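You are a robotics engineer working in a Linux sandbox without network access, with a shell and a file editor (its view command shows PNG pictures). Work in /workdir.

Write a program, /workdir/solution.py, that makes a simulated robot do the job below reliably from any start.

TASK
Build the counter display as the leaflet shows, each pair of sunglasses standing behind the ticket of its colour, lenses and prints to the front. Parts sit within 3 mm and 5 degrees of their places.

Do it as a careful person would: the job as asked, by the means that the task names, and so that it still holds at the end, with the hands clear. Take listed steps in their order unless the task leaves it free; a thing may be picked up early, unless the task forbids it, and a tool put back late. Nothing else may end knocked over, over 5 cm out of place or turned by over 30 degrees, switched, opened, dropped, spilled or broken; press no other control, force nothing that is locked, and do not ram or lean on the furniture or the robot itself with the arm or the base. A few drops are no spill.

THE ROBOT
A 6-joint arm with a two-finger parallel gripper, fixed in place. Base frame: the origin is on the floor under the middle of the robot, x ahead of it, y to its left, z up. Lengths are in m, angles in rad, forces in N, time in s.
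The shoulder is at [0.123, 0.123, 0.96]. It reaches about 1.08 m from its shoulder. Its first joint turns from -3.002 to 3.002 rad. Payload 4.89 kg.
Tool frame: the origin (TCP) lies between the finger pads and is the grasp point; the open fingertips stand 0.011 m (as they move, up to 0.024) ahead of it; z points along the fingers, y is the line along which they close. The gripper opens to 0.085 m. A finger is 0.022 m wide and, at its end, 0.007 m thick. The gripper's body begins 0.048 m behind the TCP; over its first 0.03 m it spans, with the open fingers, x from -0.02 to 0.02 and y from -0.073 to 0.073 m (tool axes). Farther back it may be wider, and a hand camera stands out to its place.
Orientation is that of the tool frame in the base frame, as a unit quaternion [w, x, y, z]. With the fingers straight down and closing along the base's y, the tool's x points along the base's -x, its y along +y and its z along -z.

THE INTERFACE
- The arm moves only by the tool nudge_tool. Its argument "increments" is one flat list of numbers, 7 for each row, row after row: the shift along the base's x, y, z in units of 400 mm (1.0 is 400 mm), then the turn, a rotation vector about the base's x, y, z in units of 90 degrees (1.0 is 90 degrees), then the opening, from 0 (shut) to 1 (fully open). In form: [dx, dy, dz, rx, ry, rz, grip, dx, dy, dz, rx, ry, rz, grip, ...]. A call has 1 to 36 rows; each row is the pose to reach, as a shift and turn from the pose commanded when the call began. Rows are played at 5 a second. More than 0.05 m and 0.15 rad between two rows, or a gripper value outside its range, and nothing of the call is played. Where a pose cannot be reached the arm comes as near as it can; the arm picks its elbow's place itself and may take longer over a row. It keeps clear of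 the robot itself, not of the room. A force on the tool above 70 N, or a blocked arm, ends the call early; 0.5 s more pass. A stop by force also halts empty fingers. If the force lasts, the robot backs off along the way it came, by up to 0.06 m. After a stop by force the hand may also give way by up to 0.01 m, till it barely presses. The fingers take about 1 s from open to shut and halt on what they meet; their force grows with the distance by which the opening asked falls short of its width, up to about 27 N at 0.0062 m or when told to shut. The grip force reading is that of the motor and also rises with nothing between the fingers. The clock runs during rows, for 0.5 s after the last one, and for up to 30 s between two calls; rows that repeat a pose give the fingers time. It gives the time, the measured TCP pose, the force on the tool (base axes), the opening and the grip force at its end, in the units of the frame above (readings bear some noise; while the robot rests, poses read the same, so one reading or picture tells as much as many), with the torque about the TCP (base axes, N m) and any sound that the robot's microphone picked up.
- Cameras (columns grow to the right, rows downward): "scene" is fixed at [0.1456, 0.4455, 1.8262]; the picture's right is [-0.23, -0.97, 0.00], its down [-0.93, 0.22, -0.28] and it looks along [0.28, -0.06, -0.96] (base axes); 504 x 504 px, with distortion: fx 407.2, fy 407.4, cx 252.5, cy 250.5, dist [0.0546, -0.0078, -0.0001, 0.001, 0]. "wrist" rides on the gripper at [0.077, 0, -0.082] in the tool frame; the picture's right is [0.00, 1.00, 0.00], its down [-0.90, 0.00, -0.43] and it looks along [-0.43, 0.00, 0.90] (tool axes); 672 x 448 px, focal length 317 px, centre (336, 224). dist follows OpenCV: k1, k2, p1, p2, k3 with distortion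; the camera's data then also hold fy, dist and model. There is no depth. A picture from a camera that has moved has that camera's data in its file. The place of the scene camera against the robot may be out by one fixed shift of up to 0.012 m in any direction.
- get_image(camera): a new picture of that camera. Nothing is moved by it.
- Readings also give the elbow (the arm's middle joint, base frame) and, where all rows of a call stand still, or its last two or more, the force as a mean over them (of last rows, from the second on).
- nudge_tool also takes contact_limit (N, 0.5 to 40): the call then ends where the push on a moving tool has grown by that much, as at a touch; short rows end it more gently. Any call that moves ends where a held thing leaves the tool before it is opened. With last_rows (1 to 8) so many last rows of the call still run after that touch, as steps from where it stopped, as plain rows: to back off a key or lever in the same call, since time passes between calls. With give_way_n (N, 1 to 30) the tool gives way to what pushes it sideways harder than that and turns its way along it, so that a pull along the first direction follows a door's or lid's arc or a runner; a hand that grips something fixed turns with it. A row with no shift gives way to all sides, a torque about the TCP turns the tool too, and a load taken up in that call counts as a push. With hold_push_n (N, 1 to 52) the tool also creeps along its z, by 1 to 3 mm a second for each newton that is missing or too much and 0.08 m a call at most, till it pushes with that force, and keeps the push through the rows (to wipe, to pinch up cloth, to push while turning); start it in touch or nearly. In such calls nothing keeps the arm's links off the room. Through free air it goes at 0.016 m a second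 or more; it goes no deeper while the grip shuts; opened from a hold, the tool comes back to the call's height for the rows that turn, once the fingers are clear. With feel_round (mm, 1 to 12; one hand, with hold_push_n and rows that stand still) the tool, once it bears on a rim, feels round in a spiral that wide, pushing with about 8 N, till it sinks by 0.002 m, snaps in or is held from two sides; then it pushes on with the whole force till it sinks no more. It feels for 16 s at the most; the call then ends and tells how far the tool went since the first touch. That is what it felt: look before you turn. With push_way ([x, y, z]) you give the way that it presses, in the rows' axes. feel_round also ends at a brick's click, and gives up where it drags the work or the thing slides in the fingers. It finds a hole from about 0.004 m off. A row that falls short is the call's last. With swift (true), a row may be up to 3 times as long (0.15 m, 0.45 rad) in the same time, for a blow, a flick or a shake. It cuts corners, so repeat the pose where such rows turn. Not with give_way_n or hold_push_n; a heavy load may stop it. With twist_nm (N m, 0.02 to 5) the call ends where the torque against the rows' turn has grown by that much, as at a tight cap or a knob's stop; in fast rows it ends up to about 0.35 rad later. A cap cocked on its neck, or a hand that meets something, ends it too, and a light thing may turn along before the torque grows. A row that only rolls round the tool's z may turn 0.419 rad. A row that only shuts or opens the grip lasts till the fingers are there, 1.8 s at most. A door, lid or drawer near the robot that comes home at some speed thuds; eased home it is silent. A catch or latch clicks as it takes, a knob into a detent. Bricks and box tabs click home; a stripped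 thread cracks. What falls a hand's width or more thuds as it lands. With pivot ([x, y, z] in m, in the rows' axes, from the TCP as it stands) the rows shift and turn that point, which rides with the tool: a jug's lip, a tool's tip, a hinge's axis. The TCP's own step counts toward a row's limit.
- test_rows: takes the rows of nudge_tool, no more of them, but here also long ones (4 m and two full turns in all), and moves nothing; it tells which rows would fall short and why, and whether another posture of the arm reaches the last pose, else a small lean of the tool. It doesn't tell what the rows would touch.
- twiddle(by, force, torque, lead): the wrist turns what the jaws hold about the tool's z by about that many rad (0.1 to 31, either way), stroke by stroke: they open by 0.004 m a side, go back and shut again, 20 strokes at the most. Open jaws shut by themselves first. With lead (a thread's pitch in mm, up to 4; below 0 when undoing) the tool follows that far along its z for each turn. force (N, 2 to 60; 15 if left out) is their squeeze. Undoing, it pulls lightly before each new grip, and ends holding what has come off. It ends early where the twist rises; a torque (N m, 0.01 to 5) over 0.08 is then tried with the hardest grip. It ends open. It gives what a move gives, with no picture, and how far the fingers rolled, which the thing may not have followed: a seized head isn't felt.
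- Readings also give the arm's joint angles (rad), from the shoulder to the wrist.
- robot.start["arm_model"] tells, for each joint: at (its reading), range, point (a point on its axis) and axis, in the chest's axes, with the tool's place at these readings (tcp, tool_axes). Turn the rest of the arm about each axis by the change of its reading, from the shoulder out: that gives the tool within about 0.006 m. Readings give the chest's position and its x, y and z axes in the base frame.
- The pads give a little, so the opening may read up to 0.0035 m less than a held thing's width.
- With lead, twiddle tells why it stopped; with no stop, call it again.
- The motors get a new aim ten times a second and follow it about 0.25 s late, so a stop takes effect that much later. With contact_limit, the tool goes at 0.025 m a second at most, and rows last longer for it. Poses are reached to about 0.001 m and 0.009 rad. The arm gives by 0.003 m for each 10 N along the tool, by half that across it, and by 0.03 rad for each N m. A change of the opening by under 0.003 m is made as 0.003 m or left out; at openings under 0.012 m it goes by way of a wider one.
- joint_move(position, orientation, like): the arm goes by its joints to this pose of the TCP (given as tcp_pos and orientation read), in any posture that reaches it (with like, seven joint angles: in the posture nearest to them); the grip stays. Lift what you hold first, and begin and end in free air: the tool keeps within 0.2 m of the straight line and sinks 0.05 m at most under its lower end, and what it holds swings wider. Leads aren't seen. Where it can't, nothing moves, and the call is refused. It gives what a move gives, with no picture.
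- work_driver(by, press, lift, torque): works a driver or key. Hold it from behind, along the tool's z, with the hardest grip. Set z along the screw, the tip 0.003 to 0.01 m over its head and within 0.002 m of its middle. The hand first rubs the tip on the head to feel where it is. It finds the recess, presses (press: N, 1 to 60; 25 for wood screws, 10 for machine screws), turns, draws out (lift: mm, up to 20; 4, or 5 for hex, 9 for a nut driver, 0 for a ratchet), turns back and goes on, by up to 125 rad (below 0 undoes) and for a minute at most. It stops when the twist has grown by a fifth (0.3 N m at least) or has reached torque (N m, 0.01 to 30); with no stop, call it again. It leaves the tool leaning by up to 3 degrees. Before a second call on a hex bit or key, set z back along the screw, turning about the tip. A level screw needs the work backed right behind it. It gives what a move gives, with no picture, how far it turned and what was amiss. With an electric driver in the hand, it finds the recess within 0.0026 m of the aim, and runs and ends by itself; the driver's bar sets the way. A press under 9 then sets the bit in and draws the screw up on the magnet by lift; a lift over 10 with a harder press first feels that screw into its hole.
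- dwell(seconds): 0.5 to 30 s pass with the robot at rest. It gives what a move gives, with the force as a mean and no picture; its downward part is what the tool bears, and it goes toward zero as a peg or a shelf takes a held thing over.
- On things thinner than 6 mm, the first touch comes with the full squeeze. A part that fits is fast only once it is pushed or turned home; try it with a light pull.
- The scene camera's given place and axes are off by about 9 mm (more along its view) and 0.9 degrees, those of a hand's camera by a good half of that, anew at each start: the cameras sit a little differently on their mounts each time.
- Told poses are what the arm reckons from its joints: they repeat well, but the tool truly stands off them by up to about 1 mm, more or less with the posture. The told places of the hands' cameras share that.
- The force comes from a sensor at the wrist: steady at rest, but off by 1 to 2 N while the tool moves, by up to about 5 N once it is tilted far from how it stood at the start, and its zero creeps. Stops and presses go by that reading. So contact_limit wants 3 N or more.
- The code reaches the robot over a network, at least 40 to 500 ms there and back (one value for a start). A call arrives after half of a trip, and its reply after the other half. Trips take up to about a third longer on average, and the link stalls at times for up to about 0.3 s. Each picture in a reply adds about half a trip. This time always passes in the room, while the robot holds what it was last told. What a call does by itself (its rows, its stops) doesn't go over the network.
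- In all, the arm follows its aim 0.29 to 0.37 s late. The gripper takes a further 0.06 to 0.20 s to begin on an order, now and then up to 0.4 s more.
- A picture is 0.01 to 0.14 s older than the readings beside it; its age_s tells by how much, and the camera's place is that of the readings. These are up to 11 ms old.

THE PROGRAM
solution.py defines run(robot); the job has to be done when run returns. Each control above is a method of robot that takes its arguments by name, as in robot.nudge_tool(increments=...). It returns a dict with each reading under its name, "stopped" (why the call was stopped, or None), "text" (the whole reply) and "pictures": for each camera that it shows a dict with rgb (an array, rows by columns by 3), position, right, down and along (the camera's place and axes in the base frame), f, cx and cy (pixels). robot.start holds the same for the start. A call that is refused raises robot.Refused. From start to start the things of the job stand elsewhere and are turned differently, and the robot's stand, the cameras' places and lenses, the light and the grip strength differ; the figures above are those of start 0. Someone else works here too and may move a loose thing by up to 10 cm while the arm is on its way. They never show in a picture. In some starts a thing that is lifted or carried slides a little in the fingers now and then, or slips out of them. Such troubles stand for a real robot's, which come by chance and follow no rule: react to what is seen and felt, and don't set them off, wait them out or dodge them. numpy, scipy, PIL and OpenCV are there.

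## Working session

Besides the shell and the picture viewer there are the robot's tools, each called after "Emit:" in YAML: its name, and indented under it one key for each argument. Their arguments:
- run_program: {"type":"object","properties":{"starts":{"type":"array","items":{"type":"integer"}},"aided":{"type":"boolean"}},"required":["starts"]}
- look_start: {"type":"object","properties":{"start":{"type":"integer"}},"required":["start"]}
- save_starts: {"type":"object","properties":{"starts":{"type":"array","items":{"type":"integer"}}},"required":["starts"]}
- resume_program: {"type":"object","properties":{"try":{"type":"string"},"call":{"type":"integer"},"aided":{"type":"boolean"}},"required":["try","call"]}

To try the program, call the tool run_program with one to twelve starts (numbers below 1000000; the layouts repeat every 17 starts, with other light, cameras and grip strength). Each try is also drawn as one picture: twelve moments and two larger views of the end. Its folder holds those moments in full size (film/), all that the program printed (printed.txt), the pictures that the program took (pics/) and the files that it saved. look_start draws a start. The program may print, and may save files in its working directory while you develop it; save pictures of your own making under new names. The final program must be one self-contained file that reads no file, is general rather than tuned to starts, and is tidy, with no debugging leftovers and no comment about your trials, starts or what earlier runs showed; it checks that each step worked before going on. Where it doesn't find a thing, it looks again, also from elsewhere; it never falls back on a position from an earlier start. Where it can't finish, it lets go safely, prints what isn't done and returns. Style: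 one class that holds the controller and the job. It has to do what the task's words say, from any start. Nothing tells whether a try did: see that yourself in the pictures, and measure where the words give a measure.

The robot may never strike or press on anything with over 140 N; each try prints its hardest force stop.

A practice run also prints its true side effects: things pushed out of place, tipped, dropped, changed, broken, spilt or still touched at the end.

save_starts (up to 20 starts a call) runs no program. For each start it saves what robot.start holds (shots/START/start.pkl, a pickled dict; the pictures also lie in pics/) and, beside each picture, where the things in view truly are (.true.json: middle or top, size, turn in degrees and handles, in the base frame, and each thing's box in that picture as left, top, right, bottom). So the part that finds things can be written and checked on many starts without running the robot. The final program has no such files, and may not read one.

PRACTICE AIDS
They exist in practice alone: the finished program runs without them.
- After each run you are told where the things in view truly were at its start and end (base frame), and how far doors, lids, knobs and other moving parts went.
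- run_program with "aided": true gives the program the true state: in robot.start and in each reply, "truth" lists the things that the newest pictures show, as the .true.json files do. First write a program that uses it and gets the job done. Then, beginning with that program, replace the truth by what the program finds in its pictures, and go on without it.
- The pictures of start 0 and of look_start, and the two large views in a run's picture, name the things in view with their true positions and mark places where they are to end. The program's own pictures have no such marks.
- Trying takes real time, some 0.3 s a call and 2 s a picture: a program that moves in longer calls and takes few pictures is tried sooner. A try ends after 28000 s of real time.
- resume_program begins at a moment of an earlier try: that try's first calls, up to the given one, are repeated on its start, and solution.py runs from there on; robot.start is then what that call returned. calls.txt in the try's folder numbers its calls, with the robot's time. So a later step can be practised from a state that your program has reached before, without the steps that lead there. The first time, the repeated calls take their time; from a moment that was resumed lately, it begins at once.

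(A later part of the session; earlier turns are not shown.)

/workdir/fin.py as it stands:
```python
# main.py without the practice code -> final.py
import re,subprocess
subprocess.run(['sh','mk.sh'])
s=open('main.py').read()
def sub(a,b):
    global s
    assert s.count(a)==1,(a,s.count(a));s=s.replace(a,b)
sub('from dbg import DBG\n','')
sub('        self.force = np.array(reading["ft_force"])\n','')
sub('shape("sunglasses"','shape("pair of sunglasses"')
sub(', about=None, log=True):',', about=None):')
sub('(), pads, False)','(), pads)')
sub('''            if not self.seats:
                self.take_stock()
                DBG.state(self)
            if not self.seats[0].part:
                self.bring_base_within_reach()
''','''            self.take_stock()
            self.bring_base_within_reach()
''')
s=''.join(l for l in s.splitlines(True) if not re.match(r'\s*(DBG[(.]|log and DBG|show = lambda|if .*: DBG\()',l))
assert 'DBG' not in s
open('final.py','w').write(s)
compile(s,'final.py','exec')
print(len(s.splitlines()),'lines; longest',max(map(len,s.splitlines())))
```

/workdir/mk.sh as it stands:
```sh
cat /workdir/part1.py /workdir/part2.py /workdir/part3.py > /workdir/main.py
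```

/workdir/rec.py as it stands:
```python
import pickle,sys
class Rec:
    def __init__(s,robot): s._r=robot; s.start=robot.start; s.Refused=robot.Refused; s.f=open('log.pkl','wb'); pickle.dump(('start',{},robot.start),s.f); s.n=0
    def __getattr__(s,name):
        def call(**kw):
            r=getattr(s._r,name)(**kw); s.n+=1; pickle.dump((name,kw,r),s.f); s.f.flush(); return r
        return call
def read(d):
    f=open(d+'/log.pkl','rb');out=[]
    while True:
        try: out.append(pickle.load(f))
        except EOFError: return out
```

```bash
cd /workdir && python3 fin.py && cp final.py solution.py && python3 -c "import ast;ast.parse(open('solution.py').read())" && grep -n -i -E "open\(|pickle|truth|dbg|debug|start [0-9]|trial" solution.py; sed -n 700,1100p solution.py
```

```text
1973 lines; longest 132
                uv = pixels(view, apply(inv(self.eye), list(itertools.product(*zip(lo, hi)))))
                cv2.fillConvexPoly(mask, cv2.convexHull(np.clip(uv, -9999, 9999).astype(np.int32)), 0)
        return view.tones["free"]

    def tone(self, view, name):
        """How much each pixel looks like that material."""
        if name not in view.tones:
            tint = tints(view.smooth) - self.cast
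            bare = (abs(tint[::3, ::3, :2]).max(2) < 0.04) & (abs(tint[::3, ::3, 2]) < 0.5)
            tint[..., 2] -= np.median(tint[::3, ::3, 2][bare]) if bare.sum() > 500 else 0
            lo, hi = np.transpose(TONES[name]).astype(np.float32)
            soft = 0.04 + 0.4 * np.minimum(abs(lo), abs(hi))
            soft[2] = 0.19
            view.tones[name] = np.clip(np.minimum(tint - lo, hi - tint) / soft + 0.5, 0, 1).prod(2).astype(np.float32)
        return view.tones[name]

    def in_colour(self, view, colour):
        """The view with only that colour left in it."""
        if colour is None:
            return view
        image = np.repeat(self.tone(view, colour)[..., None] * 40 + 100, 3, axis=2)
        return Record(**dict(vars(view), rgb=image, smooth=image, slopes={}))

    def visible(self, view, form, T, others=()):
        """The edge points of a shape at T that a view shows, with their pixels and normals."""
        camera = self.camera(view)
        M = inv(camera) @ T
        P, D = outline(form, inv(M)[:3, 3])
        C = apply(M, P)
        uv = pixels(view, C)
        along = pixels(view, apply(M, P + D)) - uv
        length = np.linalg.norm(along, axis=1)
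        ok = (C[:, 2] > 20) & in_picture(view, uv) & (length * C[:, 2] / view.f > 0.15)
        screens = [(T, form.screens, -0.25), (view.tool, view.hand, 1.5)]
        for U, boxes, margin in screens + [(thing.T, thing.form.boxes, 0.5) for thing in others]:
            back = inv(U)
            ok[ok] = ~hidden(apply(back, camera[:3, 3]), apply(back @ T, P[ok]), boxes, margin)
        return Record(P=P[ok], uv=uv[ok], normal=along[ok, ::-1] * (-1, 1) / length[ok, None], length=length[ok])

    def search(self, form, T, views, spans, steps, others=(), about=None, probes=()):
        """The pose on a grid round T (shifts and turns in the frame 'about', else its own) that the edges bear out best.

        With probes, which are such shifts and turns, the edges that they would move count most.
        """
        about = T if about is None else about
        axes = [np.arange(-round(a / b), round(a / b) + 1) * b if a else [0] for a, b in zip(spans, steps)]
        poses = about @ twist(np.array(list(itertools.product(*axes)))) @ inv(about) @ T
        total, count = np.zeros(len(poses)), 0
        for view in views:
            edges = self.visible(view, form, T, others)
            if len(edges.P) < 5:
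                continue
            worth = np.ones(len(edges.P))
            if len(probes):
                moved = [self.project(view, about @ twist(probe) @ inv(about) @ T, edges.P)[0] - edges.uv for probe in probes]
                worth = edges.length * np.clip(abs((moved * edges.normal).sum(-1)).max(0) / 2, 0.1, 1)
            P, normal, worth = (a[::len(a) // 160 + 1] for a in (edges.P, edges.normal, worth))
            M = (inv(self.camera(view)) @ poses).astype(np.float32)
            C = P.astype(np.float32) @ M[:, :3, :3].transpose(0, 2, 1) + M[:, None, :3, 3]
            blur = float(np.clip(round(0.9 * steps[0] * view.f / np.median(C[0, :, 2])) / 2, 1, 6))
            weights = np.c_[normal[:, 0] ** 2, 2 * normal[:, 0] * normal[:, 1], normal[:, 1] ** 2].astype(np.float32)
            S = sample(slopes(view, blur), pixels(view, C))
            across = np.maximum((S * weights).sum(-1), 0)
            strength = np.sqrt(np.maximum(2 * across - S[..., 0] - S[..., 2], 0))
            total += (strength / (strength + 0.08)) @ worth
            count += worth.sum()
        return (poses[np.argmax(total)], total.max() / count) if count else (T, 0.0)

    def support(self, form, T, views, others=(), about=None, probes=()):
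        """How well the views' edges bear out a shape at T."""
        return self.search(form, T, views, (0,) * 6, (1,) * 6, others, about, probes)[1]

    def adjust(self, sightings, sigma, reaches=(3, 2, 2, 1.5)):
        """Fits x, of spread sigma, so that shapes lie on the pictures' edges.

        A sighting holds a view, a shape, the shape's pose in that camera's frame as a function of x,
        and the things that may hide it.
        """
        sigma = np.add(sigma, 1e-6)
        x = np.zeros(len(sigma))
        for reach in reaches:
            rows = []
            for view, form, place, others in sightings:
                edges = self.visible(view, form, self.camera(view) @ place(x), others)
                if len(edges.P):
                    offset, strength = edge_offsets(view, edges.uv, edges.normal, reach)
                    nudged = np.array([place(x + e) for e in np.diag(sigma * 1e-3)])
                    moved = pixels(view, edges.P @ nudged[:, :3, :3].transpose(0, 2, 1) + nudged[:, None, :3, 3]) - edges.uv
                    rows.append(np.c_[-offset, ramp(strength, 0.02, 0.1), (moved * edges.normal).sum(2).T / 1e-3])
            if not rows:
                return Record(x=x, good=0.0, count=0)
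            rows = np.vstack(rows)
            r, trust, J, u = rows[:, 0], rows[:, 1], rows[:, 2:], np.zeros(len(x))
            for _ in range(4):
                w = trust / (1 + ((r + J @ u) / (0.3 * reach)) ** 2) ** 2
                H = (J.T * w) @ J + np.eye(len(x))
                u = -np.linalg.solve(H, J.T @ (w * r) + x / sigma)
            x, r = x + u * sigma, r + J @ u
        return Record(x=x, good=np.mean((abs(r) < 0.47 * reach) & (trust > 0.2)), count=len(r))

    def fit(self, form, T, views, sigma, others=(), about=None):
        """The pose near T, within the spreads sigma in the frame 'about' or its own, that fits the views' edges."""
        about = T if about is None else about
        rest = inv(about) @ T
        scale = np.clip(0.8 * views[-1].f / apart(self.camera(views[-1]), T @ pose(z=form.size[2])), 1, 1.6)
        result = self.adjust([(view, form, lambda x, M=inv(self.camera(view)) @ about: M @ twist(x) @ rest, others)
                              for view in views], sigma, np.array([3, 2, 2, 1.5]) * scale)
        result.T = about @ twist(result.x) @ rest
        return result

    def fit_free(self, thing, T, views, scales=(1, 1)):
        """Fits a thing in all six freedoms, beginning at T with steps of so many mm."""
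        form, others, half = thing.form, self.around(thing), pose(z=thing.form.size[2] / 2)
        plain = [self.in_colour(view, thing.colour) for view in views]
        steps = np.r_[1, 1, 1, [2 / np.hypot(*np.delete(form.size, k)) for k in range(3)]]
        spans = np.minimum(5 * steps, (3, 3, 3, 0.2, 0.2, 0.2))
        for scale, freedoms in itertools.product(scales, ((0, 2, 4), (1, 2, 3), (0, 1, 5))):
            T = self.search(form, T, plain, scale * spans * np.isin(range(6), freedoms), scale * steps, others, T @ half)[0]
        return self.weigh(thing, self.fit(form, T, views, steps, others, T @ half), views)

    def weigh(self, thing, seen, views):
        """Adds to a fit how well the views bear it out, and spoils it where the thing's colour is missing."""
        form, others = thing.form, self.around(thing)
        plain = [self.in_colour(view, thing.colour) for view in views if thing.colour]
        seen.worth = self.support(form, seen.T, views + plain, others)
        if thing.colour:
            core = np.array([0, 0, form.size[2] / 2])
            inside = [core + (self.visible(v, form, seen.T, others).P - core) * (0.7 if form is TICKET else 1) for v in views]
            shown = [sample(self.tone(v, thing.colour), self.project(v, seen.T, P)[0]) for v, P in zip(views, inside)]
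            seen.cover = max(tone.sum() / (len(tone) + 10) for tone in shown)
            if seen.cover < 0.2:
                seen.good = seen.worth = 0.0
        return seen

    def fit_colour(self, colour, T, views, span):
        """The pose near T on the table at which the views show most of a pair of sunglasses in its colour."""
        points, x = GLASSES.P[GLASSES.R > 0], np.zeros(3)

        def at(x):
            return pose(x[0], x[1], 0, x[2] / 60) @ pose(yaw=yaw_of(T), z=T[2, 3]) @ tumble

        tumble, spot = inv(pose(*T[:3, 3], yaw_of(T))) @ T, pose(*T[:2, 3])
        for blur in (3.0, 1.5):
            shown = []
            for view in views:
                M, ok = inv(self.camera(view)) @ spot, self.project(view, spot @ at(x), points)[1]
                if ok.sum() > 20:
                    width = blur * view.f / np.median(apply(M @ at(x), points[ok])[:, 2])
                    shown.append((view, M, points[ok], cv2.GaussianBlur(self.tone(view, colour), (0, 0), width)))
            if not shown:
                return T, 0.0

            def cover(x):
                return np.concatenate([sample(image, pixels(v, apply(M @ at(x), P))) for v, M, P, image in shown]).mean()

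            x = minimize(lambda x: 0.002 * x @ x / span ** 2 - cover(x), x, method="L-BFGS-B", options=dict(eps=0.1, maxiter=25)).x
        return spot @ at(x), cover(x)

    def plan_map(self, views, images, frame, size, cell):
        """The views' images laid onto the level plane of a frame, and averaged."""
        X, Y = np.meshgrid(*[np.arange(-s / 2, s / 2, cell) for s in size])
        P = apply(frame, np.stack([X, Y, 0 * X], -1).reshape(-1, 3))
        total, weight = np.zeros(len(P), np.float32), np.zeros(len(P), np.float32)
        for view, image in zip(views, images):
            eye = self.camera(view)[:3, 3]
            uv, ok = self.project(view, np.eye(4), P)
            w = ((eye[2] - frame[2, 3]) / np.linalg.norm(P[ok] - eye, axis=1)) ** 4
            total[ok] += w * sample(image, uv[ok])
            weight[ok] += w
        return (total / np.maximum(weight, 0.02)).reshape(X.shape)

    def bars(self, form, views, images, frame, size, count):
        """Poses and scores of the places on the table, within a rectangle, that look most like a shape from above."""
        cell = 2.0 if form.bar[0] < 50 else 4.0
        frame = pose(*frame[:2, 3], self.table, yaw_of(frame))
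        found = find_bars(self.plan_map(views, images, raised(frame, form.level), size, cell), cell, *form.bar, count)
        return [(frame @ pose(c * cell - size[0] / 2, r * cell - size[1] / 2, 0, yaw), score) for c, r, yaw, score in found]

    def best_views(self, views, form, T, count=3):
        """The views that show most of a thing, and from closest."""
        def worth(view):
            return self.project(view, T, form.P[::5])[1].mean() ** 2 / apart(self.camera(view), T)
        return sorted(views, key=worth)[-count:]

    def refine(self, form, T, views, colour=None, others=(), span=8.0):
        """Fits a thing that rests near T, whichever way round it is turned."""
        about = middle(form, T)
        flips = [T, about @ pose(yaw=np.pi) @ inv(about) @ T] if form.sided or not stands(T) else [T]
        if form is GLASSES:
            flips = [U for U, cover in (self.fit_colour(colour, U, views, span) for U in flips) if cover > 0.25]
            if not flips:
                return Record(T=T, good=0.0, count=0)
            span = 4.0
        radius = extent(form, inv(about) @ T)[1, 0]
        spans, steps = (span, span, 0, 0, 0, min(span / radius, np.pi / 4)), (2, 2, 1, 1, 1, min(2 / radius, 0.15))
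        found = [self.search(form, U, views, spans, steps, others, middle(form, U))[0] for U in flips]
        return max((self.fit(form, U, views, (3, 3, 0.5, 0.002, 0.002, 3 / radius), others, middle(form, U)) for U in found),
                   key=lambda seen: seen.good)

    def find(self, form, views, frame, size, count, colour=None, others=()):
        """Up to so many things of one form that stand on the table within a rectangle, the surest first.

        What stands far to the side counts less, as it may belong to the next workplace.
        """
        found = []
        for T, score in self.bars(form, views, [self.tone(v, colour or form.tone) for v in views], frame, size, count + 8):
            if score > 0.15 and len(found) < count + 2 and not any(overlap(form, T, other) for other in others):
                seen = self.refine(form, T, self.best_views(views, form, T), colour, others)
                if self.convincing(form, seen):
                    remote = ramp(abs((inv(frame) @ T)[0, 3]), 520, 620)
                    worth = seen.good * score * seen.count / (seen.count + 300) * (1 - remote / 2)
                    found.append(thing_at(form, seen.T, colour, good=seen.good, worth=worth))
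        kept = []
        for thing in sorted(found, key=lambda thing: -thing.worth):
            if not any(overlap(form, thing.T, other) for other in kept):
                kept.append(thing)
        return kept[:count]

    @staticmethod
    def convincing(form, seen):
        return seen.count >= 20 and seen.good > (0.38 if form is GLASSES else 0.45)

    def lettered(self, thing, view):
        """How strongly and how high upright strokes show on the long face that the view sees, and whether that is the front."""
        front = apply(inv(thing.T), self.camera(view)[:3, 3])[1] < 0
        half, low, high = thing.form.lettering
        X, Z = np.meshgrid(np.arange(-half, half, 0.5), np.arange(max(low, thing.sunk - 1), high, 0.5))
        uv, ok = self.project(view, thing.T, np.stack([X, 0 * X + thing.form.size[1] * (0.5 - front), Z], -1))
        if ok.all(0).sum() < 20:
            return Record(contrast=0.0, height=high, front=front)
        face = cv2.GaussianBlur(np.log(sample(view.smooth, uv)[:, ok.all(0)] + 30), (0, 0), 1.0)
        up, along = (np.linalg.norm(slope, axis=2) for slope in np.gradient(face, axis=(0, 1)))
        rows = np.convolve(np.maximum(along - 0.2 * up, 0).mean(1), np.ones(6) / 6, "valid")
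        return Record(contrast=rows.max(), height=Z[rows.argmax() + 3, 0], front=front)
    # ------------------------------------------------------------ taking stock

    def spot_base(self, view, frame, size):
        """The base's rough pose, from the colour of its wood."""
        tint = tints(view.smooth)
        usual = np.median(tint[tint[..., 2] > np.percentile(tint[..., 2], 60)], axis=0)
        wood = ramp(tint[..., 0] - usual[0], 0.08, 0.25) * ramp(tint[..., 2] - usual[2], -1.8, -1.4)
        return self.bars(BASE, [view], [wood.astype(np.float32)], frame, size, 1)[0][0]

    def calibrate(self, scene):
        """Looks at the base from several sides and finds its pose, the table's colour and the hand camera's true mount."""
        rough = self.spot_base(scene, pose(600, 300), (1200, 1800))
        heading = yaw_of(rough) + np.sign(rough[:2, 1] @ (rough[:2, 3] - self.arm.root[:2])) * np.pi / 2
        self.fixtures = [solids(pose(*rough[:3, 3], heading - np.pi / 2), np.array([block(2000, 700, -50, 150)]))]
        views, sightings = [], []
        for swing, pitch, roll, distance in ((0, -5, 0, 340), (-90, -5, 0, 330), (-30, -5, 30, 300), (0, 30, 0, 300),
                                             (30, -5, -30, 300), (90, -5, 0, 330), (0, 0, 0, 270)):
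            view = self.look(apply(rough, (0, 0, 22)), distance, heading + swing * DEG, pitch * DEG, roll * DEG)
            if not views:
                rough = self.spot_base(view, rough, (600, 450))
            tries = [self.search(BASE, rough @ pose(yaw=flip), [view], (20, 20, 24, 0, 0, 3 * DEG), (4, 4, 8, 1, 1, 1.5 * DEG))
                     for flip in ((0,) if views else (0, np.pi))]
            tries = [self.search(BASE, T, [view], (4, 4, 6, 0, 0, DEG), (1, 1, 2, 1, 1, 0.5 * DEG)) for T, _ in tries]
            seen = self.fit(BASE, max(tries, key=lambda t: t[1])[0], [view], (5, 5, 5, 0.02, 0.02, 0.02))
            view.slopes.clear()
            if seen.good > 0.55:
                views.append(view)
                sightings.append(inv(self.camera(view)) @ seen.T)
                rough = pose(*seen.T[:3, 3], yaw_of(seen.T))
        if len(views) < 5:
            raise Setback("the base was not found")

        def misses(x):
            return np.concatenate([(pixels(v, apply(inv(v.tool @ self.eye @ twist(x[4:])) @ rough @ pose(*x[:4]), BASE.P[::20]))
                                    - pixels(v, apply(M, BASE.P[::20]))).ravel() for v, M in zip(views, sightings)])

        x = least_squares(misses, np.zeros(10), x_scale=(5, 5, 5, 0.02, 5, 5, 5, 0.01, 0.01, 0.01), loss="soft_l1").x
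        self.eye = self.eye @ twist(x[4:])
        self.base = thing_at(BASE, rough @ pose(*x[:4]))
        self.table, self.heading, self.things = self.base.T[2, 3], heading, [self.base]
        around = np.array([a + s * np.subtract(b, a) for a, b in rim(400, 224, 0) for s in np.linspace(0, 1, 30)])
        shown = [(view, *self.project(view, self.base.T, around)) for view in views]
        self.cast = np.median(np.vstack([tints(sample(view.smooth, uv[ok])) for view, uv, ok in shown]), axis=0)
        return views

    def fit_mount(self, things, views):
        """Refines the hand camera's mount, the table's height and the poses of things that rest on it, all at once."""
        def rest(x, i):
            return things[i].T @ pose(x[7 + 3 * i], x[8 + 3 * i], x[6], x[9 + 3 * i])

        for thing in things:
            thing.T = self.on_table(thing.T)
        x = self.adjust([(view, thing.form, lambda x, v=view, i=i: inv(v.tool @ self.eye @ twist(x[:6])) @ rest(x, i), ())
                         for view in views for i, thing in enumerate(things)],
                        (5, 5, 5, 0.01, 0.01, 0.01, 3) + (5, 5, 0.02) * len(things), (5, 4, 3, 2, 1.5)).x
        self.eye, self.table = self.eye @ twist(x[:6]), self.table + x[6]
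        for i, thing in enumerate(things):
            thing.T = rest(x, i)

    def read_leaflet(self, bench):
        """Finds the leaflet's plan; gives its pose and the colour that it shows over each post."""
        for across in (130, 20, 240, -100, -220):
            view = self.look(apply(bench, (across, 195, 45)), 310, self.heading, 30 * DEG)
            tries = [T if T[:2, 0] @ bench[:2, 0] > 0 else T @ pose(yaw=np.pi) for T, _ in
                     self.bars(PLAN, [view], [self.tone(view, "wood")], bench @ pose(across, 230), (500, 220), 4)]
            T = max((self.search(PLAN, T, [view], (16, 20, 0, 0, 0, 0.2), (2, 2, 1, 1, 1, 0.03)) for T in tries),
                    key=lambda t: t[1])[0]
            seen = self.fit(PLAN, T, [view], (3, 3, 1, 0.02, 0.005, 0.03))
            if seen.good > 0.7 and seen.count > 0.6 * len(PLAN.P):
                break
        else:
            raise Setback("the leaflet's plan was not found")
        view = self.look(apply(seen.T, (0, 0, 45)), 220, yaw_of(seen.T) + np.pi / 2, 35 * DEG)
        T = self.fit(PLAN, seen.T, [view], (3, 3, 1, 0.02, 0.005, 0.03)).T @ SHEET
        spots = [(x, y) for y in (-56, 16) for x in (-85, 85)]
        patch = np.array([(x, y, 0) for x in range(-70, 71, 2) for y in range(-12, 13, 2)])
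        tint = np.array([tints(sample(view.smooth, self.project(view, T, (patch + (*spot, 0)) * PLAN_SCALE)[0]))[:, :2].mean(0)
                         for spot in spots])
        hue = dict(zip(COLOURS, np.array([(0.9, 0.45), (0.2, -1), (-0.4, 0.9), (-0.85, -0.5)])))
        order = max(itertools.permutations(COLOURS), key=lambda names: sum(t @ hue[n] for t, n in zip(tint, names)))
        return T, dict(zip(spots, order))

    def fill_racks(self, views):
        """Finds the parts that stand in the racks, the surest first."""
        tries = []
        for rack in [t for t in self.things if t.form in RACKS]:
            for at, forms in RACKS[rack.form]:
                for form in forms:
                    part = thing_at(form, rack.T @ at, None, rack, slot=at, sunk=rack.form.size[2] - at[2, 3])
                    near = self.best_views(views, form, part.T)
                    if form is TICKET:
                        strip = [(x, y, 20) for x in range(-14, 15, 2) for y in range(-3, 4)]
                        shown = [(v, *self.project(v, part.T, strip)) for v in near]
                        part.colour = max(COLOURS, key=lambda c: sum(sample(self.tone(v, c), uv)[ok].sum() for v, uv, ok in shown))
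                    tries.append((self.fit_seated(part, near), part))
        for seen, part in sorted(tries, key=lambda pair: -pair[0].good):
            wanted = any(form is part.form and colour == part.colour for form, colour, _ in self.missing())
            vacant = not any(t.on is part.on and t.slot is part.slot for t in self.things)
            if wanted and vacant and (seen.good > 0.35 or part.form is MIRROR):
                part.T, part.home = seen.T, (part.on, part.slot, part.sunk)
                self.things.append(part)

    def fit_seated(self, part, views):
        """Fits a part that stands in a hole or slot, where it may lean."""
        form, others, T = part.form, self.around(part), part.on.T @ part.slot
        about = T @ pose(z=4)
        spans, steps, sigma = form.play
        for scale in (1, 0.4):
            T = self.search(form, T, [self.in_colour(view, part.colour) for view in views], np.multiply(spans, scale),
                            np.multiply(steps, 0.5 + scale / 2), others, about)[0]
        return self.weigh(part, self.fit(form, T, views, sigma, others, about), views)

    def around(self, thing):
        return [t for t in self.things if t is not thing and apart(t.T, thing.T) < 330]

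    def missing(self):
        wanted = [(POST_RACK, None, 1), (TICKET_RACK, None, 1), (STAND, None, 1), (HEADER, None, 1), (CRADLE, None, 4),
                  *((GLASSES, colour, 1) for colour in COLOURS), (UPRIGHT, None, 2), (TALL_POST, None, 2), (MIRROR, None, 1),
                  *((TICKET, colour, 1) for colour in COLOURS), (SHORT_POST, None, 2)]
        counts = [(form, colour, n - sum(t.form is form and t.colour == colour for t in self.things)) for form, colour, n in wanted]
        return [entry for entry in counts if entry[2] > 0]

    def take_stock(self):
        """Calibrates the camera, reads the leaflet and finds every part."""
        scene = self.make_view(self.robot.start["pictures"]["scene"], False)
        self.move(raised(self.tool, max(0, self.table + 290 - self.tool[2, 3])))
        try:
            views = self.calibrate(scene)
        except Setback:
            self.travel(pose(380, -150, self.table + 320) @ DOWN)
            views = self.calibrate(self.picture("scene"))
        bench = pose(*self.base.T[:3, 3], self.heading - np.pi / 2)
        self.fixtures = [solids(bench, np.array([block(2000, 700, -50, 0), block(700, 330, 0, 215, 560, -100),
                                                 block(700, 700, 0, 190, -560, 0), block(700, 370, 0, 215, 560, 200)]))]
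        sheet, colours = self.read_leaflet(bench)
        self.fixtures.append(solids(sheet, LEAFLET))
        stations = ((-400, 80, 20), (-420, -150, 20), (-130, -190, 0), (130, -190, 0),
                    (330, -150, 0), (520, -130, -20), (420, 70, -20))
        for shift, pitch in ((0, 5), (90, 20), (-70, -10)):
            views += [self.look(apply(bench, (u + shift * np.sign(u), v, 20)), 400, self.heading + swing * DEG, pitch * DEG)
                      for u, v, swing in stations]
            for stage in ((POST_RACK, TICKET_RACK, STAND, HEADER, CRADLE), (GLASSES, SHORT_POST)):
                for form, colour, count in self.missing():
                    if form in stage:
                        found = self.find(form, views, bench @ pose(0, -20), (1300, 720), count, colour, self.things)
                        self.things += [thing for thing in found if thing.worth > 0.12]
                if STAND in stage:
                    self.fit_mount([t for t in self.things if t.form in (BASE, POST_RACK, TICKET_RACK, HEADER, CRADLE)], views)
                    self.fill_racks(views)
                for view in views:
                    view.slopes.clear()
            if not self.missing():
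                break
        else:
            raise Setback("not found: " + ", ".join(f"{colour or ''} {form.name}".strip() for form, colour, _ in self.missing()))
        self.measure_bench(bench, views, sheet)
        self.list_seats(colours)

    def measure_bench(self, bench, views, sheet):
        """Notes the part of the table that the job takes up, the table's front edge, and what the arm has to keep clear of."""
        taken = np.vstack([apply(inv(bench) @ t.T, t.form.P)[:, :2] for t in self.things])
        low, high, top = taken.min(0), taken.max(0), raised(bench, self.table - bench[2, 3])
        guess = top @ pose(y=low[1] - 20)
        views = self.best_views(views, EDGE, guess)
        rough = self.search(EDGE, guess, views, (0, 90, 0, 0, 0, 0.2), (3, 3, 1, 1, 1, 0.015))[0]
        seen = self.fit(EDGE, rough, views, (0, 3, 0, 0, 0, 0.02))
        found = seen.good > 0.6
```

Emit:
run_program:
  starts: [109,110,111,112,113,114,115,116,117,118]

```text
start 109: the program ran to its end; ended at 1306 s after 665 calls; force stops 0; side effects: none; picture: runs/048_start109/film.png
truly, at the start (base frame, m): display base middle [0.565, 0.52, 0.751], turned -44.0 degrees; short post middle [0.708, 0.115, 0.763], turned -164.0 degrees; display cradle middle [0.203, 0.6, 0.751], turned -41.0 degrees; blue ticket middle [0.444, 0.348, 0.757], turned -39.0 degrees; blue sunglasses middle [0.765, 0.285, 0.764], turned 142.0 degrees; short post middle [0.655, 0.119, 0.763], turned -134.0 degrees; display cradle middle [0.258, 0.663, 0.751], turned -45.0 degrees; yellow ticket middle [0.397, 0.386, 0.757], turned -39.0 degrees; yellow sunglasses middle [0.872, 0.357, 0.764], turned -71.0 degrees; tall post middle [0.862, 0.13, 0.794], turned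 -50.0 degrees; display cradle middle [0.343, 0.716, 0.751], turned -52.0 degrees; pink ticket middle [0.35, 0.423, 0.757], turned -39.0 degrees; pink sunglasses middle [0.582, 0.2, 0.764], turned -33.0 degrees; tall post middle [0.9, 0.163, 0.794], turned -50.0 degrees; display cradle middle [0.437, 0.878, 0.751], turned -118.0 degrees; green ticket middle [0.491, 0.311, 0.757], turned -39.0 degrees
truly, at the end (base frame, m): display base middle [0.565, 0.52, 0.751], turned -44.0 degrees; display cradle middle [0.461, 0.535, 0.793], turned -44.0 degrees; blue ticket middle [0.447, 0.521, 0.809], turned -44.0 degrees; blue sunglasses middle [0.465, 0.539, 0.822], turned -45.0 degrees; display cradle middle [0.584, 0.417, 0.793], turned -44.0 degrees; yellow ticket middle [0.57, 0.403, 0.809], turned -44.0 degrees; yellow sunglasses middle [0.589, 0.423, 0.822], turned -45.0 degrees; tall post middle [0.515, 0.591, 0.794], turned -44.0 degrees; display cradle middle [0.511, 0.587, 0.843], turned -44.0 degrees; pink ticket middle [0.497, 0.572, 0.859], turned -44.0 degrees; pink sunglasses middle [0.515, 0.59, 0.872], turned -44.0 degrees; tall post middle [0.638, 0.473, 0.794], turned 46.0 degrees; display cradle middle [0.635, 0.469, 0.843], turned -44.0 degrees; green ticket middle [0.621, 0.455, 0.859], turned -44.0 degrees; green sunglasses middle [0.639, 0.473, 0.872], turned -44.0 degrees; grooved upright middle [0.562, 0.625, 0.829], turned -44.0 degrees
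Not done: step 3, header: it was not reached.

start 110: the program ran to its end; ended at 1288 s after 555 calls; force stops 0; side effects: none; picture: runs/048_start110/film.png
truly, at the start (base frame, m): display base middle [0.503, 0.61, 0.751], turned -39.0 degrees; short post middle [0.642, 0.199, 0.763], turned -84.0 degrees; display cradle middle [0.158, 0.661, 0.751], turned -49.0 degrees; blue ticket middle [0.373, 0.398, 0.757], turned -47.0 degrees; blue sunglasses middle [0.707, 0.374, 0.764], turned -48.0 degrees; short post middle [0.508, 0.401, 0.763], turned -69.0 degrees; display cradle middle [0.211, 0.731, 0.751], turned -49.0 degrees; yellow ticket middle [0.332, 0.442, 0.757], turned -47.0 degrees; yellow sunglasses middle [0.823, 0.453, 0.764], turned -40.0 degrees; tall post middle [0.843, 0.233, 0.794], turned -40.0 degrees; display cradle middle [0.281, 0.806, 0.751], turned -44.0 degrees; pink ticket middle [0.291, 0.486, 0.757], turned -47.0 degrees; pink sunglasses middle [0.559, 0.267, 0.764], turned 160.0 degrees; tall post middle [0.876, 0.271, 0.794], turned -40.0 degrees; display cradle middle [0.392, 0.893, 0.751], turned 74.0 degrees; green ticket middle [0.413, 0.353, 0.757], turned -47.0 degrees
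truly, at the end (base frame, m): display base middle [0.503, 0.61, 0.751], turned -39.0 degrees; display cradle middle [0.53, 0.509, 0.793], turned -39.0 degrees; blue ticket middle [0.386, 0.601, 0.809], turned -39.0 degrees; blue sunglasses middle [0.403, 0.621, 0.822], turned -40.0 degrees; display cradle middle [0.576, 0.564, 0.843], turned -39.0 degrees; yellow ticket middle [0.517, 0.493, 0.809], turned -39.0 degrees; yellow sunglasses middle [0.534, 0.514, 0.822], turned -41.0 degrees; tall post middle [0.448, 0.676, 0.794], turned -39.0 degrees; display cradle middle [0.398, 0.617, 0.793], turned -39.0 degrees; pink ticket middle [0.432, 0.657, 0.859], turned -39.0 degrees; pink sunglasses middle [0.449, 0.677, 0.872], turned -40.0 degrees; tall post middle [0.579, 0.569, 0.794], turned 51.0 degrees; display cradle middle [0.445, 0.672, 0.843], turned -39.0 degrees; green ticket middle [0.563, 0.549, 0.859], turned -39.0 degrees; green sunglasses middle [0.581, 0.569, 0.872], turned -39.0 degrees; grooved upright middle [0.492, 0.715, 0.829], turned -39.0 degrees

start 111: the program ran to its end; ended at 1378 s after 613 calls; force stops 0; side effects: none; picture: runs/048_start111/film.png
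truly, at the start (base frame, m): display base middle [0.552, 0.587, 0.751], turned -48.0 degrees; short post middle [0.942, 0.313, 0.763], turned -117.0 degrees; display cradle middle [0.202, 0.607, 0.751], turned 132.0 degrees; blue ticket middle [0.392, 0.375, 0.757], turned -45.0 degrees; blue sunglasses middle [0.688, 0.342, 0.764], turned -58.0 degrees; short post middle [0.994, 0.278, 0.763], turned -79.0 degrees; display cradle middle [0.233, 0.697, 0.751], turned -40.0 degrees; yellow ticket middle [0.349, 0.417, 0.757], turned -45.0 degrees; yellow sunglasses middle [0.806, 0.418, 0.764], turned -73.0 degrees; tall post middle [0.781, 0.18, 0.794], turned -45.0 degrees; display cradle middle [0.306, 0.742, 0.751], turned -48.0 degrees; pink ticket middle [0.307, 0.459, 0.757], turned -45.0 degrees; pink sunglasses middle [0.589, 0.217, 0.764], turned 159.0 degrees; tall post middle [0.817, 0.216, 0.794], turned -45.0 degrees; display cradle middle [0.384, 0.823, 0.751], turned 100.0 degrees; green ticket middle [0.435, 0.333, 0.757], turned -45.0 degrees
truly, at the end (base frame, m): display base middle [0.552, 0.587, 0.751], turned -48.0 degrees; display cradle middle [0.503, 0.657, 0.843], turned -48.0 degrees; blue ticket middle [0.435, 0.596, 0.809], turned -48.0 degrees; blue sunglasses middle [0.453, 0.614, 0.822], turned -50.0 degrees; display cradle middle [0.45, 0.609, 0.793], turned -48.0 degrees; yellow ticket middle [0.548, 0.469, 0.809], turned -48.0 degrees; yellow sunglasses middle [0.567, 0.487, 0.822], turned -50.0 degrees; tall post middle [0.507, 0.661, 0.794], turned -48.0 degrees; display cradle middle [0.617, 0.53, 0.843], turned -48.0 degrees; pink ticket middle [0.488, 0.644, 0.859], turned -48.0 degrees; pink sunglasses middle [0.509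, 0.662, 0.872], turned -50.0 degrees; tall post middle [0.621, 0.534, 0.794], turned 41.0 degrees; display cradle middle [0.562, 0.482, 0.793], turned -48.0 degrees; green ticket middle [0.602, 0.517, 0.859], turned -49.0 degrees; green sunglasses middle [0.621, 0.534, 0.872], turned -48.0 degrees; grooved upright middle [0.558, 0.691, 0.829], turned 132.0 degrees

start 112: the program ran to its end; ended at 1238 s after 591 calls; force stops 0; side effects: none; picture: runs/048_start112/film.png
truly, at the start (base frame, m): display base middle [0.543, 0.598, 0.751], turned -39.0 degrees; short post middle [0.818, 0.159, 0.763], turned -46.0 degrees; display cradle middle [0.109, 0.665, 0.751], turned -51.0 degrees; blue ticket middle [0.327, 0.468, 0.757], turned -46.0 degrees; blue sunglasses middle [0.72, 0.357, 0.764], turned -36.0 degrees; short post middle [0.88, 0.328, 0.763], turned 59.0 degrees; display cradle middle [0.201, 0.724, 0.751], turned -50.0 degrees; yellow ticket middle [0.285, 0.511, 0.757], turned -46.0 degrees; yellow sunglasses middle [0.808, 0.476, 0.764], turned -68.0 degrees; tall post middle [0.716, 0.184, 0.794], turned -43.0 degrees; display cradle middle [0.319, 0.786, 0.751], turned -64.0 degrees; pink ticket middle [0.243, 0.554, 0.757], turned -46.0 degrees; pink sunglasses middle [0.539, 0.254, 0.764], turned 124.0 degrees; tall post middle [0.751, 0.22, 0.794], turned -43.0 degrees; display cradle middle [0.385, 0.886, 0.751], turned 134.0 degrees; green ticket middle [0.369, 0.425, 0.757], turned -46.0 degrees
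truly, at the end (base frame, m): display base middle [0.543, 0.598, 0.751], turned -39.0 degrees; display cradle middle [0.438, 0.605, 0.793], turned -39.0 degrees; blue ticket middle [0.426, 0.589, 0.809], turned -40.0 degrees; blue sunglasses middle [0.442, 0.609, 0.822], turned -40.0 degrees; display cradle middle [0.569, 0.497, 0.793], turned -39.0 degrees; yellow ticket middle [0.556, 0.482, 0.809], turned -39.0 degrees; yellow sunglasses middle [0.573, 0.502, 0.822], turned -39.0 degrees; tall post middle [0.487, 0.664, 0.794], turned -39.0 degrees; display cradle middle [0.614, 0.552, 0.843], turned -39.0 degrees; pink ticket middle [0.471, 0.645, 0.859], turned -39.0 degrees; pink sunglasses middle [0.488, 0.665, 0.872], turned -40.0 degrees; tall post middle [0.618, 0.557, 0.794], turned -129.0 degrees; display cradle middle [0.484, 0.66, 0.843], turned -39.0 degrees; green ticket middle [0.602, 0.537, 0.859], turned -39.0 degrees; green sunglasses middle [0.619, 0.558, 0.872], turned -39.0 degrees; grooved upright middle [0.531, 0.703, 0.829], turned 141.0 degrees

start 113: the program ran to its end; ended at 1419 s after 548 calls; force stops 0; side effects: none; picture: runs/048_start113/film.png
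truly, at the start (base frame, m): display base middle [0.532, 0.659, 0.751], turned 140.0 degrees; short post middle [0.84, 0.194, 0.763], turned -2.0 degrees; display cradle middle [0.223, 0.644, 0.751], turned -58.0 degrees; blue ticket middle [0.39, 0.454, 0.757], turned -47.0 degrees; blue sunglasses middle [0.738, 0.392, 0.764], turned -48.0 degrees; short post middle [0.883, 0.528, 0.763], turned 107.0 degrees; display cradle middle [0.238, 0.761, 0.751], turned -45.0 degrees; yellow ticket middle [0.349, 0.498, 0.757], turned -47.0 degrees; yellow sunglasses middle [0.766, 0.469, 0.764], turned 120.0 degrees; tall post middle [0.765, 0.237, 0.794], turned -43.0 degrees; display cradle middle [0.299, 0.823, 0.751], turned -45.0 degrees; pink ticket middle [0.308, 0.542, 0.757], turned -47.0 degrees; pink sunglasses middle [0.58, 0.32, 0.764], turned 127.0 degrees; tall post middle [0.8, 0.273, 0.794], turned -43.0 degrees; display cradle middle [0.389, 0.918, 0.751], turned 117.0 degrees; green ticket middle [0.431, 0.411, 0.757], turned -47.0 degrees
truly, at the end (base frame, m): display base middle [0.532, 0.659, 0.751], turned 140.0 degrees; display cradle middle [0.637, 0.651, 0.793], turned 140.0 degrees; blue ticket middle [0.65, 0.666, 0.809], turned 140.0 degrees; blue sunglasses middle [0.633, 0.647, 0.822], turned 139.0 degrees; display cradle middle [0.59, 0.596, 0.843], turned 140.0 degrees; yellow ticket middle [0.519, 0.777, 0.809], turned 140.0 degrees; yellow sunglasses middle [0.503, 0.757, 0.822], turned 139.0 degrees; tall post middle [0.586, 0.592, 0.794], turned 50.0 degrees; display cradle middle [0.46, 0.706, 0.843], turned 139.0 degrees; pink ticket middle [0.603, 0.612, 0.859], turned 140.0 degrees; pink sunglasses middle [0.586, 0.592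, 0.872], turned 139.0 degrees; display cradle middle [0.507, 0.762, 0.793], turned 140.0 degrees; green ticket middle [0.473, 0.721, 0.859], turned 139.0 degrees; green sunglasses middle [0.456, 0.702, 0.872], turned 140.0 degrees; grooved upright middle [0.541, 0.554, 0.829], turned 140.0 degrees; grooved upright middle [0.427, 0.651, 0.829], turned -40.0 degrees

start 114: the program ran to its end; ended at 1206 s after 579 calls; force stops 0; side effects: none; picture: runs/048_start114/film.png
truly, at the start (base frame, m): display base middle [0.437, 0.607, 0.751], turned -47.0 degrees; short post middle [0.763, 0.182, 0.763], turned -108.0 degrees; display cradle middle [0.051, 0.692, 0.751], turned -52.0 degrees; blue ticket middle [0.278, 0.445, 0.757], turned -43.0 degrees; blue sunglasses middle [0.597, 0.369, 0.764], turned -22.0 degrees; short post middle [0.444, 0.393, 0.763], turned -118.0 degrees; display cradle middle [0.129, 0.742, 0.751], turned -49.0 degrees; yellow ticket middle [0.234, 0.486, 0.757], turned -43.0 degrees; yellow sunglasses middle [0.704, 0.435, 0.764], turned -23.0 degrees; tall post middle [0.665, 0.219, 0.794], turned -46.0 degrees; display cradle middle [0.193, 0.787, 0.751], turned -45.0 degrees; pink ticket middle [0.19, 0.527, 0.757], turned -43.0 degrees; pink sunglasses middle [0.399, 0.307, 0.764], turned 93.0 degrees; tall post middle [0.701, 0.254, 0.794], turned -46.0 degrees; display cradle middle [0.276, 0.844, 0.751], turned 115.0 degrees; green ticket middle [0.322, 0.405, 0.757], turned -43.0 degrees
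truly, at the end (base frame, m): display base middle [0.437, 0.607, 0.751], turned -47.0 degrees; display cradle middle [0.386, 0.677, 0.843], turned -47.0 degrees; blue ticket middle [0.32, 0.614, 0.809], turned -47.0 degrees; blue sunglasses middle [0.339, 0.632, 0.822], turned -48.0 degrees; display cradle middle [0.334, 0.628, 0.793], turned -47.0 degrees; yellow ticket middle [0.436, 0.49, 0.809], turned -47.0 degrees; yellow sunglasses middle [0.455, 0.508, 0.822], turned -48.0 degrees; tall post middle [0.391, 0.681, 0.794], turned -47.0 degrees; display cradle middle [0.502, 0.552, 0.843], turned -47.0 degrees; pink ticket middle [0.372, 0.664, 0.859], turned -47.0 degrees; pink sunglasses middle [0.392, 0.68, 0.872], turned -48.0 degrees; tall post middle [0.507, 0.556, 0.794], turned 43.0 degrees; display cradle middle [0.45, 0.503, 0.793], turned -47.0 degrees; green ticket middle [0.487, 0.539, 0.859], turned -48.0 degrees; green sunglasses middle [0.508, 0.556, 0.872], turned -47.0 degrees; grooved upright middle [0.44, 0.712, 0.829], turned 133.0 degrees

start 115: the program ran to its end; ended at 1201 s after 590 calls; force stops 0; side effects: none; picture: runs/048_start115/film.png
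truly, at the start (base frame, m): display base middle [0.477, 0.572, 0.751], turned -48.0 degrees; short post middle [0.739, 0.068, 0.763], turned 55.0 degrees; display cradle middle [0.083, 0.643, 0.751], turned 117.0 degrees; blue ticket middle [0.298, 0.389, 0.757], turned -42.0 degrees; blue sunglasses middle [0.621, 0.315, 0.764], turned -43.0 degrees; short post middle [0.564, 0.157, 0.763], turned -75.0 degrees; display cradle middle [0.167, 0.69, 0.751], turned -45.0 degrees; yellow ticket middle [0.254, 0.429, 0.757], turned -42.0 degrees; yellow sunglasses middle [0.672, 0.397, 0.764], turned -85.0 degrees; tall post middle [0.742, 0.208, 0.794], turned -37.0 degrees; display cradle middle [0.232, 0.772, 0.751], turned -28.0 degrees; pink ticket middle [0.209, 0.469, 0.757], turned -42.0 degrees; pink sunglasses middle [0.511, 0.242, 0.764], turned -13.0 degrees; tall post middle [0.772, 0.248, 0.794], turned -37.0 degrees; display cradle middle [0.395, 0.892, 0.751], turned 12.0 degrees; green ticket middle [0.343, 0.348, 0.757], turned -42.0 degrees
truly, at the end (base frame, m): display base middle [0.477, 0.572, 0.751], turned -48.0 degrees; display cradle middle [0.374, 0.593, 0.793], turned -47.0 degrees; blue ticket middle [0.36, 0.58, 0.809], turned -47.0 degrees; blue sunglasses middle [0.379, 0.597, 0.822], turned -48.0 degrees; display cradle middle [0.49, 0.467, 0.793], turned -48.0 degrees; yellow ticket middle [0.475, 0.454, 0.809], turned -48.0 degrees; yellow sunglasses middle [0.494, 0.471, 0.822], turned -48.0 degrees; tall post middle [0.432, 0.645, 0.794], turned -47.0 degrees; display cradle middle [0.543, 0.516, 0.843], turned -47.0 degrees; pink ticket middle [0.413, 0.629, 0.859], turned -47.0 degrees; pink sunglasses middle [0.434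, 0.645, 0.872], turned -48.0 degrees; tall post middle [0.547, 0.52, 0.794], turned 42.0 degrees; display cradle middle [0.428, 0.642, 0.843], turned -47.0 degrees; green ticket middle [0.528, 0.502, 0.859], turned -47.0 degrees; green sunglasses middle [0.547, 0.52, 0.872], turned -48.0 degrees; grooved upright middle [0.482, 0.677, 0.829], turned 133.0 degrees

start 116: the program ran to its end; ended at 1375 s after 605 calls; force stops 0; side effects: none; picture: runs/048_start116/film.png
truly, at the start (base frame, m): display base middle [0.531, 0.53, 0.751], turned -46.0 degrees; short post middle [0.527, 0.288, 0.763], turned -130.0 degrees; display cradle middle [0.173, 0.561, 0.751], turned -37.0 degrees; blue ticket middle [0.371, 0.369, 0.757], turned -38.0 degrees; blue sunglasses middle [0.696, 0.298, 0.764], turned -26.0 degrees; short post middle [0.868, 0.197, 0.763], turned -109.0 degrees; display cradle middle [0.237, 0.634, 0.751], turned -47.0 degrees; yellow ticket middle [0.324, 0.407, 0.757], turned -38.0 degrees; yellow sunglasses middle [0.822, 0.434, 0.764], turned -73.0 degrees; tall post middle [0.754, 0.165, 0.794], turned -44.0 degrees; display cradle middle [0.297, 0.731, 0.751], turned -53.0 degrees; pink ticket middle [0.277, 0.444, 0.757], turned -38.0 degrees; pink sunglasses middle [0.569, 0.142, 0.764], turned -63.0 degrees; tall post middle [0.789, 0.201, 0.794], turned -44.0 degrees; display cradle middle [0.312, 0.832, 0.751], turned 138.0 degrees; green ticket middle [0.418, 0.332, 0.757], turned -38.0 degrees
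truly, at the end (base frame, m): display base middle [0.531, 0.53, 0.751], turned -46.0 degrees; display cradle middle [0.546, 0.426, 0.793], turned -46.0 degrees; blue ticket middle [0.413, 0.534, 0.809], turned -46.0 degrees; blue sunglasses middle [0.431, 0.551, 0.822], turned -46.0 degrees; display cradle middle [0.427, 0.548, 0.793], turned -46.0 degrees; yellow ticket middle [0.532, 0.412, 0.809], turned -46.0 degrees; yellow sunglasses middle [0.55, 0.43, 0.822], turned -46.0 degrees; tall post middle [0.483, 0.602, 0.794], turned -46.0 degrees; display cradle middle [0.597, 0.476, 0.843], turned -46.0 degrees; pink ticket middle [0.465, 0.584, 0.859], turned -45.0 degrees; pink sunglasses middle [0.483, 0.601, 0.872], turned -46.0 degrees; tall post middle [0.601, 0.48, 0.794], turned 44.0 degrees; display cradle middle [0.479, 0.598, 0.843], turned -46.0 degrees; green ticket middle [0.584, 0.463, 0.859], turned -46.0 degrees; green sunglasses middle [0.602, 0.48, 0.872], turned -45.0 degrees; grooved upright middle [0.531, 0.635, 0.829], turned 135.0 degrees

start 117: the program ran to its end; ended at 1205 s after 554 calls; force stops 0; side effects: none; picture: runs/048_start117/film.png
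truly, at the start (base frame, m): display base middle [0.45, 0.611, 0.751], turned -46.0 degrees; short post middle [0.822, 0.219, 0.763], turned -115.0 degrees; display cradle middle [0.081, 0.673, 0.751], turned -43.0 degrees; blue ticket middle [0.3, 0.418, 0.757], turned -48.0 degrees; blue sunglasses middle [0.577, 0.363, 0.764], turned -41.0 degrees; short post middle [0.483, 0.387, 0.763], turned -14.0 degrees; display cradle middle [0.128, 0.738, 0.751], turned -44.0 degrees; yellow ticket middle [0.26, 0.463, 0.757], turned -48.0 degrees; yellow sunglasses middle [0.676, 0.391, 0.764], turned -53.0 degrees; tall post middle [0.687, 0.229, 0.794], turned -47.0 degrees; display cradle middle [0.203, 0.784, 0.751], turned -52.0 degrees; pink ticket middle [0.22, 0.508, 0.757], turned -48.0 degrees; pink sunglasses middle [0.528, 0.238, 0.764], turned -37.0 degrees; tall post middle [0.723, 0.263, 0.794], turned -47.0 degrees; display cradle middle [0.322, 0.974, 0.751], turned -133.0 degrees; green ticket middle [0.34, 0.374, 0.757], turned -48.0 degrees
truly, at the end (base frame, m): display base middle [0.45, 0.611, 0.751], turned -46.0 degrees; display cradle middle [0.347, 0.63, 0.793], turned -46.0 degrees; blue ticket middle [0.332, 0.616, 0.809], turned -46.0 degrees; blue sunglasses middle [0.351, 0.634, 0.822], turned -46.0 degrees; display cradle middle [0.465, 0.507, 0.793], turned -46.0 degrees; yellow ticket middle [0.451, 0.493, 0.809], turned -46.0 degrees; yellow sunglasses middle [0.47, 0.512, 0.822], turned -47.0 degrees; tall post middle [0.403, 0.684, 0.794], turned -46.0 degrees; display cradle middle [0.398, 0.68, 0.843], turned -46.0 degrees; pink ticket middle [0.384, 0.666, 0.859], turned -46.0 degrees; pink sunglasses middle [0.402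, 0.683, 0.872], turned -47.0 degrees; tall post middle [0.521, 0.561, 0.794], turned 44.0 degrees; display cradle middle [0.517, 0.558, 0.843], turned -46.0 degrees; green ticket middle [0.503, 0.544, 0.859], turned -46.0 degrees; green sunglasses middle [0.521, 0.562, 0.872], turned -46.0 degrees; grooved upright middle [0.451, 0.717, 0.829], turned 134.0 degrees

start 118: the program ran to its end; ended at 1252 s after 582 calls; force stops 0; side effects: none; picture: runs/048_start118/film.png
truly, at the start (base frame, m): display base middle [0.599, 0.517, 0.751], turned -43.0 degrees; short post middle [0.571, 0.264, 0.763], turned 147.0 degrees; display cradle middle [0.177, 0.605, 0.751], turned -56.0 degrees; blue ticket middle [0.446, 0.334, 0.757], turned -42.0 degrees; blue sunglasses middle [0.782, 0.287, 0.764], turned -32.0 degrees; short post middle [0.96, 0.367, 0.763], turned 149.0 degrees; display cradle middle [0.284, 0.625, 0.751], turned -39.0 degrees; yellow ticket middle [0.401, 0.374, 0.757], turned -42.0 degrees; yellow sunglasses middle [0.879, 0.436, 0.764], turned -51.0 degrees; tall post middle [0.894, 0.21, 0.794], turned -42.0 degrees; display cradle middle [0.341, 0.713, 0.751], turned -37.0 degrees; pink ticket middle [0.357, 0.414, 0.757], turned -42.0 degrees; pink sunglasses middle [0.614, 0.149, 0.764], turned -52.0 degrees; tall post middle [0.927, 0.247, 0.794], turned -42.0 degrees; display cradle middle [0.458, 0.778, 0.751], turned 124.0 degrees; green ticket middle [0.491, 0.294, 0.757], turned -42.0 degrees
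truly, at the end (base frame, m): display base middle [0.599, 0.517, 0.751], turned -43.0 degrees; display cradle middle [0.618, 0.414, 0.793], turned -43.0 degrees; blue ticket middle [0.481, 0.516, 0.809], turned -43.0 degrees; blue sunglasses middle [0.498, 0.536, 0.822], turned -45.0 degrees; display cradle middle [0.494, 0.531, 0.793], turned -43.0 degrees; yellow ticket middle [0.605, 0.4, 0.809], turned -43.0 degrees; yellow sunglasses middle [0.622, 0.42, 0.822], turned -44.0 degrees; tall post middle [0.548, 0.587, 0.794], turned -43.0 degrees; display cradle middle [0.668, 0.466, 0.843], turned -43.0 degrees; pink ticket middle [0.531, 0.569, 0.859], turned -43.0 degrees; pink sunglasses middle [0.549, 0.587, 0.872], turned -44.0 degrees; tall post middle [0.672, 0.47, 0.794], turned -43.0 degrees; display cradle middle [0.545, 0.583, 0.843], turned -43.0 degrees; green ticket middle [0.655, 0.452, 0.859], turned -43.0 degrees; green sunglasses middle [0.672, 0.47, 0.872], turned -43.0 degrees; grooved upright middle [0.595, 0.623, 0.829], turned -43.0 degrees
```

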